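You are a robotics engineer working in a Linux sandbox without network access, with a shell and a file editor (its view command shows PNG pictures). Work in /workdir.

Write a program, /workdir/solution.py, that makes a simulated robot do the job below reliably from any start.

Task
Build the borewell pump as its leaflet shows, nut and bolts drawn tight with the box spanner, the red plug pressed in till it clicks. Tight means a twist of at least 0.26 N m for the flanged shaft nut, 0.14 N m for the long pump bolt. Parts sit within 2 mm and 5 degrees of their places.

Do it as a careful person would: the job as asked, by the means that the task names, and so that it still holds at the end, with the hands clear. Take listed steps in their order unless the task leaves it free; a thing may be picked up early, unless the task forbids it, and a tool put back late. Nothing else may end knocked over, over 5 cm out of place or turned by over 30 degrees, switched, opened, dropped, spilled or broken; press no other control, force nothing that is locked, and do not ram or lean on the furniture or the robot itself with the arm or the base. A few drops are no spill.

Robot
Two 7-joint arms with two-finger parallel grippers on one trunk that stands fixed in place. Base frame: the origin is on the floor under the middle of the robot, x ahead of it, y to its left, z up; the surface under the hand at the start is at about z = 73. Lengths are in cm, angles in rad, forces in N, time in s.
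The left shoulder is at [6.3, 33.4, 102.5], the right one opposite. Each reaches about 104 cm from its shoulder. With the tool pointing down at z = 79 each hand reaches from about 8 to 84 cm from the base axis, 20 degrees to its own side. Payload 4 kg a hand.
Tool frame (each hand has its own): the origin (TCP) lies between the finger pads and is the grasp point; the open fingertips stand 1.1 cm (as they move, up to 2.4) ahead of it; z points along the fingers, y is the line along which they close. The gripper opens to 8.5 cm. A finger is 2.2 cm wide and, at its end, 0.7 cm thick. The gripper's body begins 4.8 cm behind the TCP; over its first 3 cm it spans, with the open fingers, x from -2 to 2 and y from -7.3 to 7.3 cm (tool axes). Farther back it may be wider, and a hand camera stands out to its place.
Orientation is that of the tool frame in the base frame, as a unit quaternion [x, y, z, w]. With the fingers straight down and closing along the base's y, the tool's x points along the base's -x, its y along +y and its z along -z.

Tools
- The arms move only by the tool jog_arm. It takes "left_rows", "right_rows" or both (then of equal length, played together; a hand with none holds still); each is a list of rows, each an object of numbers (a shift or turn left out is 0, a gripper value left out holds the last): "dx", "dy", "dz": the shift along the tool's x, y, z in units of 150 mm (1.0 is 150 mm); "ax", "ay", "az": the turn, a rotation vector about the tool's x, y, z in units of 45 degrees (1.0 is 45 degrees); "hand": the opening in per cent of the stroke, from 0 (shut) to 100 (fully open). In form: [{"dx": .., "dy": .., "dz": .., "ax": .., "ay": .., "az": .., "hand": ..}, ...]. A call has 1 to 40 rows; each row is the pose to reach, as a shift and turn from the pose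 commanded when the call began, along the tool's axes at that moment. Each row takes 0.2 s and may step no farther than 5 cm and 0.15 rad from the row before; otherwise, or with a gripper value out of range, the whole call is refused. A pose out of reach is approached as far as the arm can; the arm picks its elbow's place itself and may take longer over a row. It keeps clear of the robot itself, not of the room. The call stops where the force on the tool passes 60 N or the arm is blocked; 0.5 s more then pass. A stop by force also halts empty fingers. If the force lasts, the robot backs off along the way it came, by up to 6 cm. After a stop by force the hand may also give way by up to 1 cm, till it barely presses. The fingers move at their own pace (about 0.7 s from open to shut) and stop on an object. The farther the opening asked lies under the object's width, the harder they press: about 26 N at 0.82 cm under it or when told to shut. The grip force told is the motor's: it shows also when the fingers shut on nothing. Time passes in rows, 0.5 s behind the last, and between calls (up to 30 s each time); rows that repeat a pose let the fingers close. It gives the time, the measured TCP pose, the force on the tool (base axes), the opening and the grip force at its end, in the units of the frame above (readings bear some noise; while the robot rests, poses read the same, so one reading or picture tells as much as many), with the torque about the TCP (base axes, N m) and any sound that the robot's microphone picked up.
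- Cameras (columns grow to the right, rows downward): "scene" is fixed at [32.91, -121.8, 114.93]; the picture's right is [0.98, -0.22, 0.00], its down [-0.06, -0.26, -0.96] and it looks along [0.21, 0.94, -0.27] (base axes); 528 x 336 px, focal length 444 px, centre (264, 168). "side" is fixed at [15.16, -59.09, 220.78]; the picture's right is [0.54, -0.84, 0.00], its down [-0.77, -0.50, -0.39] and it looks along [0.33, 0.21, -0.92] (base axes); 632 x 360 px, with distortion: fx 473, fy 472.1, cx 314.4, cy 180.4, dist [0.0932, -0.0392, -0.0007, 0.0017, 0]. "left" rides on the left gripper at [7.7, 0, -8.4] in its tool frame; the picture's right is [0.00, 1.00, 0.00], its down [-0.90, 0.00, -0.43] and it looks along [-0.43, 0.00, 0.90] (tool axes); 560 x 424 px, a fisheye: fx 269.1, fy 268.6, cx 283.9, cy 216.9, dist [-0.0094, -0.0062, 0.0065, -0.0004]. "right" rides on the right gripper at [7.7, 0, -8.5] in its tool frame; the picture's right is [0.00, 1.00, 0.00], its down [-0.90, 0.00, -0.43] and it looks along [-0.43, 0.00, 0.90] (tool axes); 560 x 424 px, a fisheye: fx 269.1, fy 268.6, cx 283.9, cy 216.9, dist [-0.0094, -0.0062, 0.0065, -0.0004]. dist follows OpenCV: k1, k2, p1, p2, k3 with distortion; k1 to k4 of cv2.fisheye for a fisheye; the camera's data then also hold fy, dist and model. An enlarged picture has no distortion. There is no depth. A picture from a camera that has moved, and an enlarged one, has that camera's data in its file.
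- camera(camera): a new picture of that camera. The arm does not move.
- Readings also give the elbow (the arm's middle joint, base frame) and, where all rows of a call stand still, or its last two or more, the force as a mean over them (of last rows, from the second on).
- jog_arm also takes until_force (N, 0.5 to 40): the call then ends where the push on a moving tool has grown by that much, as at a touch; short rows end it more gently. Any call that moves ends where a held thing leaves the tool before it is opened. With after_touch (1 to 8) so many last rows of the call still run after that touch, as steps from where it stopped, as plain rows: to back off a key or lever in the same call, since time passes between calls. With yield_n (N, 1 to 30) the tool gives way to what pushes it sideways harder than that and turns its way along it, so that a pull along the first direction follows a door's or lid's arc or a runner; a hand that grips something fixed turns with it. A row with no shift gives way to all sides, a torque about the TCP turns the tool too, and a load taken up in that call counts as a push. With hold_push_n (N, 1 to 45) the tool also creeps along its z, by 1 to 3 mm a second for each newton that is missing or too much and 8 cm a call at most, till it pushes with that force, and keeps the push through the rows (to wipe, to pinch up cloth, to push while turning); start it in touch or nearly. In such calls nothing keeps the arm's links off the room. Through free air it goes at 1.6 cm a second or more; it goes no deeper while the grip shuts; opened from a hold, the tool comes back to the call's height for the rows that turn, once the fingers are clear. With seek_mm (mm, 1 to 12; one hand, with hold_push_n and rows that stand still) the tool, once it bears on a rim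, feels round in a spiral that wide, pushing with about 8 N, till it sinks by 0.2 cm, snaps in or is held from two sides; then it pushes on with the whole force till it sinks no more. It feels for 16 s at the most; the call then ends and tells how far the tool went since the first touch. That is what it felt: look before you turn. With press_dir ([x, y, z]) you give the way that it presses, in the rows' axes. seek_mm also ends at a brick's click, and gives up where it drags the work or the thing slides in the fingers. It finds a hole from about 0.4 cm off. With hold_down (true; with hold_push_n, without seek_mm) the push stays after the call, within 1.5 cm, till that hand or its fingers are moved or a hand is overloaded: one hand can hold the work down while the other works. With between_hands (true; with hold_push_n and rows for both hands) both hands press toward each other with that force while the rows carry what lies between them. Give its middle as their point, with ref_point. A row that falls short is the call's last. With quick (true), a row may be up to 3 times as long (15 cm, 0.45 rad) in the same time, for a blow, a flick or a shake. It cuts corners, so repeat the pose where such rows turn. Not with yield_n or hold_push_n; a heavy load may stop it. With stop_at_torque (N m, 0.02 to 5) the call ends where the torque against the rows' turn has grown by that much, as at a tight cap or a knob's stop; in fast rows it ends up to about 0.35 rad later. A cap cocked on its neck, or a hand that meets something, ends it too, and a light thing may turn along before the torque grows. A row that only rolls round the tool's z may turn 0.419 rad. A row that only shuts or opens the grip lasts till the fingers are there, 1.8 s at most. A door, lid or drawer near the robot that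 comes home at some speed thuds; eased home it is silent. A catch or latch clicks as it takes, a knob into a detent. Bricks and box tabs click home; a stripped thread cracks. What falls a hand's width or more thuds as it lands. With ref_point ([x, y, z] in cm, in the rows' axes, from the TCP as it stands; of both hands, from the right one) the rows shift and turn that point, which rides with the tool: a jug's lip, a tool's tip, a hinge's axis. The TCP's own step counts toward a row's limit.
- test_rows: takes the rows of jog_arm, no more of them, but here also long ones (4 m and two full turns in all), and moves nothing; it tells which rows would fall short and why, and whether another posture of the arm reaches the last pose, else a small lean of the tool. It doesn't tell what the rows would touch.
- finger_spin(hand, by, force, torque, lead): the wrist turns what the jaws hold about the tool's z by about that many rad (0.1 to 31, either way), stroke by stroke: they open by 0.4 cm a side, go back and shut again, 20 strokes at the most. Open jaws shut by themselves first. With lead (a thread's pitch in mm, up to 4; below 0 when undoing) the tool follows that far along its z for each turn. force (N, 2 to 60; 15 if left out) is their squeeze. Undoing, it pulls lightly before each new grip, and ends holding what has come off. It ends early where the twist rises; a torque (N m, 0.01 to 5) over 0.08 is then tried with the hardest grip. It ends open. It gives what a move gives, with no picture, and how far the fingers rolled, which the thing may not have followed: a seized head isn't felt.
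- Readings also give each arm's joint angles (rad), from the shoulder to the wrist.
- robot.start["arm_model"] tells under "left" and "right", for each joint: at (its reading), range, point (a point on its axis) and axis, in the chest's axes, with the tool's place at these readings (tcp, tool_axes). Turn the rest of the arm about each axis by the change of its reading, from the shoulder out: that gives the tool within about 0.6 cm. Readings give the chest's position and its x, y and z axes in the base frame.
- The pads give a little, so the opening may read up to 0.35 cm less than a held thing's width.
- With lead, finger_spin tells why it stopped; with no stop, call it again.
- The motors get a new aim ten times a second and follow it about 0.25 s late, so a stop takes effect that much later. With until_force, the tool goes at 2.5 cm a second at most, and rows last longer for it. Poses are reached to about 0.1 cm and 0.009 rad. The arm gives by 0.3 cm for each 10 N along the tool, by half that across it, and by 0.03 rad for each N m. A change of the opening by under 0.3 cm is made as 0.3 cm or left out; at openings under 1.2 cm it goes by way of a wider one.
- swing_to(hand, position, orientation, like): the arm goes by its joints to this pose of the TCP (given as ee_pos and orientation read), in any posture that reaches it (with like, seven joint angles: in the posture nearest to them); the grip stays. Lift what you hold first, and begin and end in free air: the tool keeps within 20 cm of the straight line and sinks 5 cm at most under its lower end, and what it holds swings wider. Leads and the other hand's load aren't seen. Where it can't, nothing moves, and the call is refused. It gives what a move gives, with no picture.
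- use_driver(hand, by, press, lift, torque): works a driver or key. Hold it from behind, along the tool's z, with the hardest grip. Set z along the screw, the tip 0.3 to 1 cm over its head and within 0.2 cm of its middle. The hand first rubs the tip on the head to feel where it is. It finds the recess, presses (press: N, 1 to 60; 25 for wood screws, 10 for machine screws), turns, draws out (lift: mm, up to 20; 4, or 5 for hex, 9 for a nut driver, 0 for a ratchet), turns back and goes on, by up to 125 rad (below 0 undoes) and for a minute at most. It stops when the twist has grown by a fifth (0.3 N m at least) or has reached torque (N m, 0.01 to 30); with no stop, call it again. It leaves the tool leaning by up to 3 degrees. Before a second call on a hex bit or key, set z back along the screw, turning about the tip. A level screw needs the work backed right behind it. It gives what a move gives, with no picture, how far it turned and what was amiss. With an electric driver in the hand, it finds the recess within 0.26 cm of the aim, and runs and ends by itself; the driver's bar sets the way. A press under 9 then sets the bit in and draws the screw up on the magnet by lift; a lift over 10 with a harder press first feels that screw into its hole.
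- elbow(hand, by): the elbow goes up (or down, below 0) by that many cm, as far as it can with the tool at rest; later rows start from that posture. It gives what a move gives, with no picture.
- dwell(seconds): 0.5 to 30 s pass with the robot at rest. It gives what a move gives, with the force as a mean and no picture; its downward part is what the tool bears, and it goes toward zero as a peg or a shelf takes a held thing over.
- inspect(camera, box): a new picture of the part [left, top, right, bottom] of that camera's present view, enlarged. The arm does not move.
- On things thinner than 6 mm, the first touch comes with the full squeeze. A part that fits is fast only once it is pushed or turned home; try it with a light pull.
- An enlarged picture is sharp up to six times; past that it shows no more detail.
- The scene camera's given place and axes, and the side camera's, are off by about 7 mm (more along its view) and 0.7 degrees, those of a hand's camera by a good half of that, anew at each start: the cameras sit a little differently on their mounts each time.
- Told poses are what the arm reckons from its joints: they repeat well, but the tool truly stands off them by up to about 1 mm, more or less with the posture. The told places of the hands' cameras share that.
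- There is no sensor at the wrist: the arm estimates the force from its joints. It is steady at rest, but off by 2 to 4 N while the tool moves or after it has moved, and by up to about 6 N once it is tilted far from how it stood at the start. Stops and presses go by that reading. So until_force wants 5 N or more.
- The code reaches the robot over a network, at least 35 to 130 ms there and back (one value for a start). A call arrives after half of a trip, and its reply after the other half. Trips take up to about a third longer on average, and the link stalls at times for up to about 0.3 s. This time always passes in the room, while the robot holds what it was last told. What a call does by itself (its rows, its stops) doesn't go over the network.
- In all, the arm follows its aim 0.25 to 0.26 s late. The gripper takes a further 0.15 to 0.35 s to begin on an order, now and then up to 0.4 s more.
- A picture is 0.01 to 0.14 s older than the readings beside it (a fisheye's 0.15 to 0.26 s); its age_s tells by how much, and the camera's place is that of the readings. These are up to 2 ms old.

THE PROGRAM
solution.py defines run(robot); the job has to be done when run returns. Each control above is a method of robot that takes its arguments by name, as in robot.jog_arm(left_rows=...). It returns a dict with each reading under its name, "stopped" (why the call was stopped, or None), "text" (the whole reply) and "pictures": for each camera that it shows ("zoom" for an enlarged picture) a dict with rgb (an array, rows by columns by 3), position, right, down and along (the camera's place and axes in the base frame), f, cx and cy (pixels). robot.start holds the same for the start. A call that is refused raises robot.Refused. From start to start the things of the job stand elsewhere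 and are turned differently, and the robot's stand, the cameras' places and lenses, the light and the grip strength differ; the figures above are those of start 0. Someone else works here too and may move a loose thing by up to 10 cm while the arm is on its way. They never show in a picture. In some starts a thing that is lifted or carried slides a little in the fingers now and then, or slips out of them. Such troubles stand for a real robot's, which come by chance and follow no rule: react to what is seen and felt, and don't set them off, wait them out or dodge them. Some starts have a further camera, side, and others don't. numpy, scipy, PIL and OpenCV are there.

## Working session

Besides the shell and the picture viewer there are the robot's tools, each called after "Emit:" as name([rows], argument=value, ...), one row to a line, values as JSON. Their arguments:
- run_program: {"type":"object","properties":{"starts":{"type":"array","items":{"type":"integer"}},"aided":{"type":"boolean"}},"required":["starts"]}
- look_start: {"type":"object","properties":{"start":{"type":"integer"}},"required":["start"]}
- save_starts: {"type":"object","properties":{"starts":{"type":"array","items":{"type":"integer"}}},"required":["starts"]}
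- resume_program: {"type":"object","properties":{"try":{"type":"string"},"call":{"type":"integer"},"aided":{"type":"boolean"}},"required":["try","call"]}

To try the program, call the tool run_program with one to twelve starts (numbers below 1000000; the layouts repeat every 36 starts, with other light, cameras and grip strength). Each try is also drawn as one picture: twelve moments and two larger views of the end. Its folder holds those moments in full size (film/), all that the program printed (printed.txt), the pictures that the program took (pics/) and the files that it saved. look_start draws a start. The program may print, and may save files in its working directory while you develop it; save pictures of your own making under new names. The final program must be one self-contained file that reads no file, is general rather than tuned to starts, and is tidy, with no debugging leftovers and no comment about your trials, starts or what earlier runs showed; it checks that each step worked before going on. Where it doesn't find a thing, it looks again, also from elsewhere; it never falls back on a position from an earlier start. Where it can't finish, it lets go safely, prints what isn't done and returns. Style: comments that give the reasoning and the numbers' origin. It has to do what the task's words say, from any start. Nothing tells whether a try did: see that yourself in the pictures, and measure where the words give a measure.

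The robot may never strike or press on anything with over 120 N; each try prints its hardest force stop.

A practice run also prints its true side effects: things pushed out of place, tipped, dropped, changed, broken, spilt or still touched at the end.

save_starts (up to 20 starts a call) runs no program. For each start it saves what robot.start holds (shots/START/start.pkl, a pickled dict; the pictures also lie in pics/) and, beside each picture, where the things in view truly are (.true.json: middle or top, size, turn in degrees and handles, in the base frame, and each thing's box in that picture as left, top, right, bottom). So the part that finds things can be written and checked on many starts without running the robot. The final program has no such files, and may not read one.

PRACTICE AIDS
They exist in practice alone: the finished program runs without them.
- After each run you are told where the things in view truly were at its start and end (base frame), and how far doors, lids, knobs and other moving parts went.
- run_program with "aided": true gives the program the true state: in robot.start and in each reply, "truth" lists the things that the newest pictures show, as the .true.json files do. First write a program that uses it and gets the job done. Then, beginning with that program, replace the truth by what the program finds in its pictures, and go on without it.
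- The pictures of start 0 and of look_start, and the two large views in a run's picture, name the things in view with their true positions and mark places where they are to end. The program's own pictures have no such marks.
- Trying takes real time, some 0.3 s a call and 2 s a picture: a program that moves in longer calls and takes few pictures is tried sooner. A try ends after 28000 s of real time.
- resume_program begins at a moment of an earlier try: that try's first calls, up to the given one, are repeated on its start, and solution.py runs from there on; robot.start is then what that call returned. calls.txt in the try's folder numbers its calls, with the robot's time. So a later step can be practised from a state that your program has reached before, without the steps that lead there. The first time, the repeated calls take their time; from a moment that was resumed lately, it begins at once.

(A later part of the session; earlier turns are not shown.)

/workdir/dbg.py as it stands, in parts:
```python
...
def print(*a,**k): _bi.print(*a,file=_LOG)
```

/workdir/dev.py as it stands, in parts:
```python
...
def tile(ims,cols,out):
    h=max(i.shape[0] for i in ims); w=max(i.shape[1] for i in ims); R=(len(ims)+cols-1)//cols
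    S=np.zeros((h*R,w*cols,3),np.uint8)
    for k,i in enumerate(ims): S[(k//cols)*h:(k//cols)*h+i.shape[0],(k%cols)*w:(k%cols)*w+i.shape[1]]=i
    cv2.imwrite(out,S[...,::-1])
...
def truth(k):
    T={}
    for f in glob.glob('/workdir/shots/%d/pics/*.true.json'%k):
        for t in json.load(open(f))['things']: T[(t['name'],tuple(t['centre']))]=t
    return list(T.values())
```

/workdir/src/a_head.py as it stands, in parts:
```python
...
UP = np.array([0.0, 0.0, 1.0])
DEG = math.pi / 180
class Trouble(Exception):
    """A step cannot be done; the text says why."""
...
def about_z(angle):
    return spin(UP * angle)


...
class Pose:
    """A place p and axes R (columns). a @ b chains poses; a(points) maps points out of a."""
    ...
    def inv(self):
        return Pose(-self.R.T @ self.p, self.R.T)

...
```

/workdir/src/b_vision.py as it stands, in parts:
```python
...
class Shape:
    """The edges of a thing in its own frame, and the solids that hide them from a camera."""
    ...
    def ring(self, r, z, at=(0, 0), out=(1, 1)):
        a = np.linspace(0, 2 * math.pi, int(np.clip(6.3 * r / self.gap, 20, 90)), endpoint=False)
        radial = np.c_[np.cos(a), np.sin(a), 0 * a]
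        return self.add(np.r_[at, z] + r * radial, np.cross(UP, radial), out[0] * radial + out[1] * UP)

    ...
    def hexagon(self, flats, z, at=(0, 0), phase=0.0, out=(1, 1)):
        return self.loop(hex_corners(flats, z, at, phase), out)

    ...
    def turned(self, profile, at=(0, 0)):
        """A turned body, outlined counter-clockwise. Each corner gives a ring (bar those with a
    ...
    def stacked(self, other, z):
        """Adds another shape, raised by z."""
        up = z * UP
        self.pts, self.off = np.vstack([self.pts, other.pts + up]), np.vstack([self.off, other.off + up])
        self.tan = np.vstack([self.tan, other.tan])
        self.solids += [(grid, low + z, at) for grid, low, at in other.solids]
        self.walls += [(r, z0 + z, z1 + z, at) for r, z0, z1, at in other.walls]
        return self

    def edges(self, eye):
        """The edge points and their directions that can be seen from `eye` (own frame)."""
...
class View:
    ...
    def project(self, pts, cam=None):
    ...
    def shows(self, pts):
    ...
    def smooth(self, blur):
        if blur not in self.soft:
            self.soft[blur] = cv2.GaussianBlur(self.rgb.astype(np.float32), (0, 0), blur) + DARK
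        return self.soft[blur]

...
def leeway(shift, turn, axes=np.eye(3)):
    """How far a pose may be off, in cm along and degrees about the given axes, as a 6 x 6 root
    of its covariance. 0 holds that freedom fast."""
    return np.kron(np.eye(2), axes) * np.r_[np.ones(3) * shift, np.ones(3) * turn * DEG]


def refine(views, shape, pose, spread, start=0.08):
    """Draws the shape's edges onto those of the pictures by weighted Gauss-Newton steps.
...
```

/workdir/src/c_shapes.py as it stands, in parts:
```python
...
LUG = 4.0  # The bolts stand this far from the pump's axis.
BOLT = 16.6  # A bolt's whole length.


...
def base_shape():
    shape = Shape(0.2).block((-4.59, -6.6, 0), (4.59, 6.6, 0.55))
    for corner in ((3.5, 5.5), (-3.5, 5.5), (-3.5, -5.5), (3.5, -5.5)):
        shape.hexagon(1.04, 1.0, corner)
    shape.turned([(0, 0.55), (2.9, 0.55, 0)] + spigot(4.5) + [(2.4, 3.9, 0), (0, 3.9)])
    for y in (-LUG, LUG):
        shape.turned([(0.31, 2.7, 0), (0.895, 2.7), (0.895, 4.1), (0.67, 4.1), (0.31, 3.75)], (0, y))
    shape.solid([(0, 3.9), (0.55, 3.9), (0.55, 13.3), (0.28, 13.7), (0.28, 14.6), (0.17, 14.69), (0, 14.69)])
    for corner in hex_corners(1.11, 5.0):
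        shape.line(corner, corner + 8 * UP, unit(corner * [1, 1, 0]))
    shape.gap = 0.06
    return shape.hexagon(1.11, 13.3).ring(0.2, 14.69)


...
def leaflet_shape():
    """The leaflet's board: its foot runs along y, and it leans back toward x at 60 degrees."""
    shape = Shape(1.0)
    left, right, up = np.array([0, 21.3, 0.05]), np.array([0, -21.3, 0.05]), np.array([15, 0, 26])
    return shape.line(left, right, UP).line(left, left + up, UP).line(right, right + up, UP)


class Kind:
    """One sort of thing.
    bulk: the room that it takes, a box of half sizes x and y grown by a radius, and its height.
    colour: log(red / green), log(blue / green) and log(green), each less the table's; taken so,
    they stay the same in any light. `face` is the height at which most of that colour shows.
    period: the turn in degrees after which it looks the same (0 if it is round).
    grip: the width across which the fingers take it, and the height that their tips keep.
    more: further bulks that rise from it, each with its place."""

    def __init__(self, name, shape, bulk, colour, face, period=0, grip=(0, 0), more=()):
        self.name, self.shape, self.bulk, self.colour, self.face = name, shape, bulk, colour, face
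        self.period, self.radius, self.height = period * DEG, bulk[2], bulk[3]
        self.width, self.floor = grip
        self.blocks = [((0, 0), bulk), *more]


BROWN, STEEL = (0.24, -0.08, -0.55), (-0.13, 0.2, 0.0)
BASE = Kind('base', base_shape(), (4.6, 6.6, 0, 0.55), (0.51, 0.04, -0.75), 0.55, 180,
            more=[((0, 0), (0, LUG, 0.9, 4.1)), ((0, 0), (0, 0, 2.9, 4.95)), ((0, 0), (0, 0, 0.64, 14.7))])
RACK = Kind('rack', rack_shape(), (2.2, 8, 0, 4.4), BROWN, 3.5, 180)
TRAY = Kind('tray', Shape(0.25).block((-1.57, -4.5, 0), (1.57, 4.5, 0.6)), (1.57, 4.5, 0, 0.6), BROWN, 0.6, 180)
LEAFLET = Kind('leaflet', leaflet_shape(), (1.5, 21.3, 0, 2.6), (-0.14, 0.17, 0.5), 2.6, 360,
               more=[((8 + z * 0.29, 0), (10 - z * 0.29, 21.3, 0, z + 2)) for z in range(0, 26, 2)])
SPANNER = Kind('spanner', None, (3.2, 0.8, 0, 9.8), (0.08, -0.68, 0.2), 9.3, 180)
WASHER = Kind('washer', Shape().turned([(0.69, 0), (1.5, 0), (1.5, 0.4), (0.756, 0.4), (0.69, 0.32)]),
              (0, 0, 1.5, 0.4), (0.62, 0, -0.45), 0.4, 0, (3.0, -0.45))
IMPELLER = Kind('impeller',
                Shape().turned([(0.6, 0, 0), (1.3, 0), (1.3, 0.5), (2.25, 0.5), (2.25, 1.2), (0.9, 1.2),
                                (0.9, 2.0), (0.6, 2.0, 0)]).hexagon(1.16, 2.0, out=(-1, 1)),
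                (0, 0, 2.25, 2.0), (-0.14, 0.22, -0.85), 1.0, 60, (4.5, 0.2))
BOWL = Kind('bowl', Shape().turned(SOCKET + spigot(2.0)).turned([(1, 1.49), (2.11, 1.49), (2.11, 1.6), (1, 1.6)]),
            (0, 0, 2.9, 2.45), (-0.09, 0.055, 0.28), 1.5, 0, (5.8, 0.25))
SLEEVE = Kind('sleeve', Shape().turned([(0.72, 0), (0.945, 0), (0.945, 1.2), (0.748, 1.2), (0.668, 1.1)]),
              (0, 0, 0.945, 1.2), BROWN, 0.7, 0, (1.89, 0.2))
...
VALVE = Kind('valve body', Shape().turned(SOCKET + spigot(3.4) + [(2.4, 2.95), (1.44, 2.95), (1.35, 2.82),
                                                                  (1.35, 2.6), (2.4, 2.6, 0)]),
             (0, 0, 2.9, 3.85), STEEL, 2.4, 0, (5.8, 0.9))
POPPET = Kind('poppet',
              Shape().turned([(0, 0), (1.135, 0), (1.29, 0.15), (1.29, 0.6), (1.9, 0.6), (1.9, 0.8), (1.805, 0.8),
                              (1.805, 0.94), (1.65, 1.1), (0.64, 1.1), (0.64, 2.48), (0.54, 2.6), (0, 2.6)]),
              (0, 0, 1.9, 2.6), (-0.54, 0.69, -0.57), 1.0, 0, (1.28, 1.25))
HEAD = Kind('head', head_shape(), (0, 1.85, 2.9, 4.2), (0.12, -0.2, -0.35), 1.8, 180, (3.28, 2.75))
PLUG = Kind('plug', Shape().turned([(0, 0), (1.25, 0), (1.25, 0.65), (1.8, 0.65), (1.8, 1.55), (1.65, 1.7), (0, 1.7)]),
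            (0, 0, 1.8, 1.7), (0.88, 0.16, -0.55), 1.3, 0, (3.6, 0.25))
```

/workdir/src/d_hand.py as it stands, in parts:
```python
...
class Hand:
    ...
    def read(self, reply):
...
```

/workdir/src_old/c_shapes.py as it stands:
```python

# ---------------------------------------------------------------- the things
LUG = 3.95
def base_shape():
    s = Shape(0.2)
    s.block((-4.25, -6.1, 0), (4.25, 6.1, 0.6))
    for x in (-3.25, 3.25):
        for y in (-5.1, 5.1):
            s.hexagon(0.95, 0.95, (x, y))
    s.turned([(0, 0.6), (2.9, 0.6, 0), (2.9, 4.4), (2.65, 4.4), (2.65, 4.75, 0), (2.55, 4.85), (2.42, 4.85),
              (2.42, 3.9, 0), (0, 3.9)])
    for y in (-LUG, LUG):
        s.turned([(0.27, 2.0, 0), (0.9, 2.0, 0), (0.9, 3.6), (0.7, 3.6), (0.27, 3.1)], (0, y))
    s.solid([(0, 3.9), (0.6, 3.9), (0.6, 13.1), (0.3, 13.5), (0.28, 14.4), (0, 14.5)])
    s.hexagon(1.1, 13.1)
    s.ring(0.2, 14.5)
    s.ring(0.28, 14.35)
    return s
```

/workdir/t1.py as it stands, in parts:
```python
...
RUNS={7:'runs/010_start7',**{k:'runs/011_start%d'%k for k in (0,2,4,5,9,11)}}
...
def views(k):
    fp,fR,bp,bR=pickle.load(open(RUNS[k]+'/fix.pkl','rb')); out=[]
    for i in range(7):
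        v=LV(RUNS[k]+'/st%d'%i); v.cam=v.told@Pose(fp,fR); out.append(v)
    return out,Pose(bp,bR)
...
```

View /workdir/v/a.png

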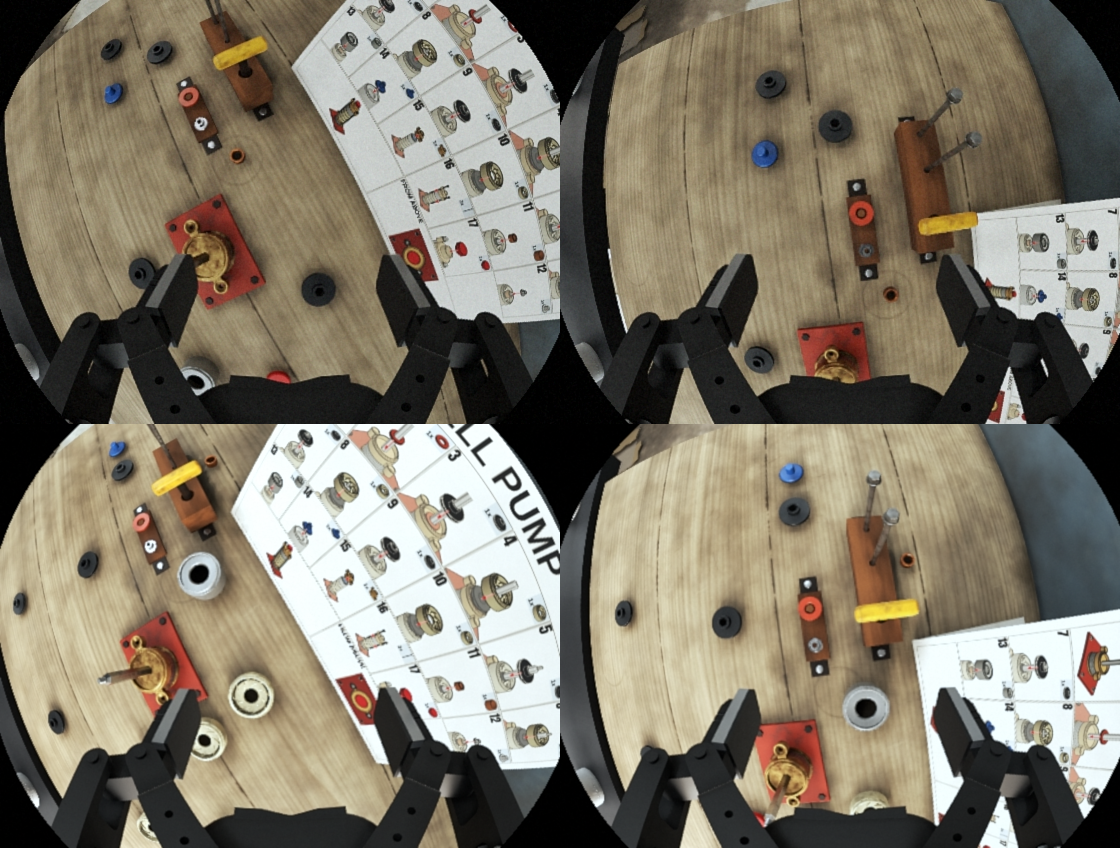

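```bash
cd /workdir && python3 - <<'E'
s=open('src/c_shapes.py').read()
s=s.replace("left, right, up = np.array([0, 21.3, 0.05]), np.array([0, -21.3, 0.05])","left, right, up = np.array([-1.5, 21.3, 0.05]), np.array([-1.5, -21.3, 0.05])")
s=s.replace("BOLT = 16.6  # A bolt's whole length.\n","SHANK = 15.73  # A bolt's length under its flange.\nSTUD = 14.69  # The height of the shaft's threaded end.\n")
s=s.replace("(0.17, 14.69), (0, 14.69)","(0.17, STUD), (0, STUD)").replace("ring(0.2, 14.69)","ring(0.2, STUD)").replace("(0, 0, 0.64, 14.7)","(0, 0, 0.64, STUD)")
s+='''BOLT = Kind('bolt', Shape(0.06).turned([(0, 0), (0.29, 0), (0.29, SHANK, 0), (0.65, SHANK), (0.65, SHANK + 0.12),
                                        (0.5, SHANK + 0.12, 0), (0.5, 16.6, 0), (0, 16.6)]).hexagon(1.0, 16.6),
            (0, 0, 0.65, 16.6), STEEL, 16.6, 60, (1.0, SHANK + 0.2))
'''
s=s.replace("class Kind:",'''def outline(bulk, grown=0.0):
    """Points round a bulk's foot, counter-clockwise."""
    a = (np.arange(32) + 0.5) * math.pi / 16
    out = np.c_[np.cos(a), np.sin(a), 0 * a]
    return np.sign(out) * [bulk[0], bulk[1], 0] + out * (bulk[2] + grown)


def outside(points, bulk):
    """How far points lie outside of a bulk as seen from above, in its own frame."""
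    beyond = np.abs(points[..., :2]) - bulk[:2]
    return np.linalg.norm(np.maximum(beyond, 0), axis=-1) + np.minimum(beyond.max(-1), 0) - bulk[2]


class Thing:
    """One thing on the table. `loose` ones are still to be fitted, and others may move them."""

    def __init__(self, kind, pose, loose=False):
        self.kind, self.pose, self.loose = kind, pose, loose

    @property
    def blocks(self):
        return [(self.pose @ Pose([*at, 0]), bulk) for at, bulk in self.kind.blocks]


class Kind:''')
open('src/c_shapes.py','w').write(s)

s=open('src/b_vision.py').read()
s=s.replace("        self.walls += [(r, z0 + z, z1 + z, at) for r, z0, z1, at in other.walls]\n        return self","        self.walls += [(r, z0 + z, z1 + z, at) for r, z0, z1, at in other.walls]\n        return self")
open('src/b_vision.py','w').write(s)
E
cat > src/f_survey.py <<'E'


# ---------------------------------------------------------------- finding things by their colour

GRAIN = 0.2  # cm per cell of the maps.


class Survey:
    """Maps of the table from a round of pictures, out to the reach of the arm."""

    def __init__(self, views, table):
        self.views, self.table = views, table
        self.cells = np.dstack(np.meshgrid(np.arange(15, 97, GRAIN), np.arange(-95, 40, GRAIN), 0.0))
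        self.free = np.ones(self.cells.shape[:2], bool)
        self.open = [np.ones(view.rgb.shape[:2], np.float32) for view in views]
        self.tints = []
        for view in views:
            log = np.log(view.smooth(0.6))
            tint = np.dstack([log[..., 0] - log[..., 1], log[..., 2] - log[..., 1], log[..., 1]])
            uv, weight = self.lookup(view, table)
            under = cv2.remap(tint, uv, None, cv2.INTER_LINEAR)
            self.tints.append(tint - np.median(under[weight > 0.1], axis=0))  # Most of it is bare table.
        # How unlike the table each pixel is: wood varies far more in brightness than in hue.
        self.odd = [np.linalg.norm(tint / np.float32([0.03, 0.04, 0.3]), axis=2) for tint in self.tints]

    def lookup(self, view, z):
        """The pixel of each cell at height z, and how well the view shows it."""
        places = self.cells[2::5, 2::5] + z * UP
        flat = places.reshape(-1, 3)
        weight = view.shows(flat) * np.clip(1 - np.hypot(*(flat - view.cam.p)[:, :2].T) / 42, 0, 1) ** 2
        return [cv2.resize(np.float32(a), self.cells.shape[1::-1])
                for a in (view.project(places), cv2.erode(weight.reshape(places.shape[:2]), None))]

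    def mosaic(self, images, z):
        total, weights = 0, 1e-4
        for view, image, unhidden in zip(self.views, images, self.open):
            uv, weight = self.lookup(view, z)
            weight *= cv2.remap(unhidden, uv, None, cv2.INTER_LINEAR)
            total, weights = total + weight * cv2.remap(image, uv, None, cv2.INTER_LINEAR), weights + weight
        return total / weights

    def likeness(self, colour, z):
        """Per cell, the share of the pictures in which it has this colour rather than the table's."""
        spread = np.float32(np.abs(colour) * 0.15 + [0.035, 0.035, 0.22])
        owns = [np.linalg.norm((tint - np.float32(colour)) / spread, axis=2) for tint in self.tints]
        return self.mosaic([np.clip((odd - own) / 1.5, 0, 1) * np.clip(3.2 - own, 0, 1)
                            for odd, own in zip(self.odd, owns)], z)

    def claim(self, thing):
        """Marks a thing as explained: nothing else is sought where it stands, nor in its pixels."""
        for pose, bulk in thing.blocks:
            self.free &= outside(pose.inv()(self.cells), bulk) > 0.4
            foot = pose(outline(bulk, 0.3))
            foot = np.vstack(np.linspace(foot, np.roll(foot, 1, axis=0), 8))  # The lens bends long sides.
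            for view, unhidden in zip(self.views, self.open):
                uv = view.project(np.vstack([foot, foot + (bulk[3] + 0.2) * pose.R[:, 2]]))
                cv2.fillConvexPoly(unhidden, cv2.convexHull(np.int32(np.rint(uv))), 0)

    def sightings(self, kind, count=1, lift=0.0, least=0.2):
        """The best places where the kind's colour fills its outline and bare wood surrounds it."""
        like = self.likeness(kind.colour, self.table + lift + kind.face) * self.free
        around = like + 0.5 * self.mosaic([np.clip(odd - 2.5, 0, 1) for odd in self.odd], self.table) * self.free
        half = int((math.hypot(*kind.bulk[:2]) + kind.radius + 2.5) / GRAIN)
        grid = np.dstack(np.meshgrid(*[np.arange(-half, half + 1) * GRAIN] * 2, 0.0))
        yaws = np.arange(-45 * DEG, kind.period - 45 * DEG, 4 * DEG) if kind.bulk[1] else [0.0]
        scores = []
        for yaw in yaws:
            local = grid @ about_z(yaw)
            out = outside(local, kind.bulk)
            inside, band = out <= 0, (out > 0.7) & (out < 2.2)
            if kind is LEAFLET:  # Only its foot is sought; the rest of the board rises behind that.
                band &= local[..., 0] < kind.bulk[0]
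            scores.append(cv2.filter2D(like, -1, inside / inside.sum()) - cv2.filter2D(around, -1, band / band.sum()))
        best, found = np.max(scores, axis=0), []
        while len(found) < count and best.max() > least:
            cell = np.unravel_index(best.argmax(), best.shape)
            yaw = yaws[np.argmax([score[cell] for score in scores])]
            found.append(Pose(self.cells[cell] + (self.table + lift) * UP, about_z(yaw)))
            found[-1].score = best.max()
            best[outside(found[-1].inv()(self.cells), kind.bulk) < kind.radius + 1] = -1
        return found
E
sed -i "s/(-0.14, 0.17, 0.5), 2.6, 360,/(-0.14, 0.17, 0.5), 2.6, 90,/" src/c_shapes.py
cat > t2.py <<'E'
from t1 import *
ims=[]
for k in RUNS:
    V,b=views(k); t=time.time(); S=Survey(V,b.p[2]); T=truth(k); print('== start',k)
    def what(p):
        for t in T:
            e=np.hypot(*(np.array(t['centre'])-p.p)[:2])
            if e<1: return t['name'].split()[-1][:3]+'%.1f'%e
        return '(%.1f,%.1f,%.0f)'%(*(p.p-b.p)[:2],p.yaw/DEG)
    S.claim(Thing(BASE,b))
    for kind,lift,n in ((LEAFLET,0,1),(SPANNER,0,1),(RACK,0,1),(WASHER,1.5,1),(TRAY,0,1),(VALVE,0,1),(BOWL,0,4),(HEAD,0,1),(IMPELLER,0,4),(POPPET,0,1),(PLUG,0,1),(SLEEVE,0,1)):
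        F=S.sightings(kind,n+1,lift,-1)
        print(kind.name[:4],' '.join('%.2f%s'%(p.score,what(p)) for p in F[:n]),'|%.2f%s'%(F[n].score,what(F[n]) if F[n].score>.6*F[n-1].score else ''),end='; ')
        if kind in (LEAFLET,RACK,TRAY):
            f=refine(V,kind.shape,F[0],leeway([1,1,0],[0,0,4]),0.6); f=refine(V,kind.shape,f.pose,leeway([1,1,0],[0,0,4]),0.3); F[0]=f.pose; print('->%.2f%s'%(f.score,what(f.pose)),end=' ')
        if kind is RACK:
            for y in (1.7,6.2): S.claim(Thing(Kind('b',None,(0,0,1.2,17),0,0),F[0]@Pose([0,y,0])))
        if kind not in (SPANNER,WASHER): 
            for p in F[:n]: S.claim(Thing(kind,p))
    print('%.1fs'%(time.time()-t))
    if k in (4,11): ims+=[np.uint8(V[i].rgb*(0.5+0.5*S.open[i][...,None])) for i in (1,6)]
tile(ims,2,'v/a.png')
E
python3 t2.py
```

```text
== start 7
leaf 0.72(22.0,3.0,-1) |0.34; ->0.33(22.2,3.1,-1) span 0.59(14.4,19.0,3) |0.03; rack 0.58(14.6,23.4,-1) |0.18; ->0.61(14.5,23.5,0) wash 0.65was0.1 |0.01; tray 0.45(6.2,19.0,3) |0.18; ->0.59(6.2,19.0,-1) valv 0.76bod0.2 |0.50(-9.6,60.2,0); bowl 0.76bow0.2 0.75bow0.2 0.59bow0.2 0.52bow0.3 |0.45(-10.4,60.6,0); head 0.66hea0.1 |0.03; impe 0.97imp0.0 0.97imp0.1 0.96imp0.1 0.96imp0.1 |0.30; popp 0.82pop0.2 |0.00; plug 0.97(-20.8,-20.8,0) |0.00; slee 0.75sle0.1 |0.01; 19.9s
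== start 0
leaf 0.72(22.2,-2.3,-1) |0.28; ->0.42(22.4,-1.9,-2) span 0.65(14.4,18.9,-1) |0.06; rack 0.57(14.6,23.7,-1) |0.19; ->0.58(14.5,23.5,-0) wash 0.51was0.2 |0.01; tray 0.49(6.2,18.9,3) |0.10; ->0.58(6.2,19.0,-0) valv 0.75bod0.3 |0.57(-9.6,59.9,0); bowl 0.79bow0.3 0.75bow0.4 0.73bow0.2 0.71bow0.2 |0.56(-9.8,60.5,0); head 0.61hea0.1 |0.01; impe 0.94imp0.3 0.91imp0.2 0.90imp0.3 0.88imp0.2 |0.44; popp 0.81pop0.4 |0.00; plug 0.93(-1.8,-34.9,0) |0.00; slee 0.49sle0.7 |0.03; 16.2s
== start 2
leaf 0.73(22.3,-2.0,-1) |0.30; ->0.72(22.9,-1.8,-0) span 0.30(14.3,18.4,-5) |0.00; rack 0.56(14.5,23.4,-1) |0.17; ->0.52(14.5,23.5,0) wash 0.69was0.1 |0.01; tray 0.44(6.1,19.0,-1) |0.19; ->0.54(6.3,18.9,0) valv 0.72bod0.3 |0.44(34.5,-61.0,0); bowl 0.81bow0.0 0.72bow0.2 0.68bow0.1 0.57bow0.3 |0.51(-9.7,60.0,0); head 0.55hea0.1 |0.03; impe 0.98imp0.0 0.97imp0.1 0.97imp0.1 0.96imp0.1 |0.35; popp 0.82pop0.3 |0.00; plug 0.97(10.1,-32.8,0) |0.00; slee 0.77sle0.1 |0.02; 14.4s
== start 4
leaf 0.75(22.0,-2.1,-1) |0.33; ->0.43(22.3,-2.1,-2) span 0.68(14.4,18.9,-1) |0.08; rack 0.56(14.2,22.7,-1) |0.23; ->0.42(14.5,22.8,0) wash 0.60was0.2 |0.01; tray 0.49(6.2,18.9,-1) |0.17; ->0.59(6.2,19.0,0) valv 0.71bod0.3 |0.51bow0.3; bowl 0.76bow0.1 0.74bow0.0 0.73bow0.3 0.64bow0.2 |0.35; head 0.58hea0.1 |0.04; impe 0.96imp0.0 0.95imp0.1 0.94imp0.0 0.93imp0.1 |0.67(24.0,-61.3,0); popp 0.83pop0.1 |0.00; plug 0.95(-1.0,-20.9,0) |0.00; slee 0.68sle0.3 |0.49(13.6,32.1,0); 13.7s
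== start 5
leaf 0.71(22.1,-1.9,-1) |0.30; ->0.66(22.4,-1.4,-0) span 0.63(14.3,18.9,3) |0.04; rack 0.54(14.5,23.9,-1) |0.19; ->0.56(14.4,23.6,-0) wash 0.52was0.1 |0.01; tray 0.50(6.1,19.1,3) |0.20; ->0.58(6.1,19.0,-0) valv 0.70bod0.3 |0.58(-7.3,-62.1,0); bowl 0.71bow0.4 0.70bow0.1 0.70bow0.2 0.62bow0.4 |0.53(-8.9,60.5,0); head 0.57hea0.2 |0.05; impe 0.94imp0.1 0.92imp0.1 0.91imp0.0 0.88imp0.2 |0.37; popp 0.81pop0.1 |0.00; plug 0.87(5.5,-22.1,0) |0.00; slee 0.54sle0.3 |0.09; 12.9s
== start 9
leaf 0.66(21.0,-1.6,-1) |0.30; ->0.38(21.0,-1.7,-0) span 0.61(14.4,19.0,-1) |0.03; rack 0.53(14.6,23.8,3) |0.16; ->0.58(14.5,23.5,-0) wash 0.64was0.1 |0.02; tray 0.40(6.2,19.0,-1) |0.19; ->0.58(6.2,19.0,-1) valv 0.73bod0.1 |0.55(-8.8,60.0,0); bowl 0.72bow0.3 0.70bow0.4 0.67bow0.2 0.56bow0.2 |0.48(-9.6,60.4,0); head 0.59hea0.2 |0.02; impe 0.95imp0.1 0.95imp0.1 0.95imp0.2 0.93imp0.2 |0.41; popp 0.73pop0.3 |0.00; plug 0.96(-23.4,-26.4,0) |0.00; slee 0.71sle0.1 |0.02; 14.2s
== start 11
leaf 0.69(21.0,-5.8,3) |0.28; ->0.62(21.5,-5.6,3) span 0.63(14.6,18.8,3) |0.02; rack 0.52(14.6,24.0,-1) |0.21; ->0.53(14.6,23.6,0) wash 0.48was0.1 |0.02; tray 0.48(6.2,18.8,3) |0.11; ->0.48(6.3,19.0,-0) valv 0.69bod0.1 |0.56bow0.4; bowl 0.76bow0.4 0.76bow0.4 0.72bow0.3 0.65bow0.2 |0.38; head 0.59hea0.3 |0.08; impe 0.95imp0.2 0.90imp0.1 0.89imp0.1 0.84imp0.2 |0.46; popp 0.71pop0.2 |0.00; plug 0.94(-8.0,-10.0,0) |0.00; slee 0.56sle0.0 |0.32; 15.0s
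```

```bash
cd /workdir && python3 - <<'E'
s=open('src/f_survey.py').read()
s=s.replace("        self.free = np.ones(self.cells.shape[:2], bool)\n","")
s=s.replace('''axis=2) for tint in self.tints]

    def lookup''','''axis=2) for tint in self.tints]
        # Things are sought only on the table top: within the hull of the widest stretch of wood.
        wood = np.uint8(self.mosaic([np.float32(odd < 3) for odd in self.odd], table) > 0.6)
        stretches, _ = cv2.findContours(cv2.erode(wood, None, iterations=4), cv2.RETR_EXTERNAL, cv2.CHAIN_APPROX_NONE)
        self.free = cv2.fillConvexPoly(0 * wood, cv2.convexHull(max(stretches, key=cv2.contourArea)), 1) > 0

    def lookup''')
s+='''
    def fixture(self, kind):
        """A big thing that stays put: found by its colour, then set right by its edges."""
        for pose in self.sightings(kind):
            fits = [refine(self.views, kind.shape, pose @ Pose([0, y, 0]), leeway([1, 1, 0], [0, 0, 4]), 0.6)
                    for y in (-0.8, 0, 0.8)]
            best = max(fits, key=lambda fit: fit.score).pose
            return Thing(kind, refine(self.views, kind.shape, best, leeway([1, 1, 0], [0, 0, 4]), 0.3).pose)
        raise Trouble(f'the {kind.name} is nowhere to be seen')
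'''
open('src/f_survey.py','w').write(s)
E
python3 - <<'E'
from t1 import *
ims=[]
for k in RUNS:
    V,b=views(k); S=Survey(V,b.p[2]); c=S.cells[S.free]; print(k,c.min(0),c.max(0),S.fixture(RACK).pose.p-b.p)
    wood=S.mosaic([np.float32(o<3) for o in S.odd],73)
    ims.append(np.uint8(np.dstack([wood,wood*S.free,S.free*0.5])*255)[::2,::2])
tile(ims,7,'v/a.png')
E
```

```text
7 [ 19.2 -84.2   0. ] [96.8 34.   0. ] [14.512 23.532  0.   ]
0 [ 15.  -84.8   0. ] [96.8 34.   0. ] [14.499 23.475  0.   ]
2 [ 17.6 -84.6   0. ] [96.8 34.2  0. ] [14.536 23.538  0.   ]
4 [ 20.  -89.4   0. ] [96.8 29.6  0. ] [14.47  23.565  0.   ]
5 [ 19.2 -84.2   0. ] [96.8 34.4  0. ] [14.432 23.594  0.   ]
9 [ 19.2 -84.2   0. ] [96.8 34.   0. ] [14.52  23.525  0.   ]
11 [ 19.2 -84.2   0. ] [96.8 34.   0. ] [14.621 23.556  0.   ]
```

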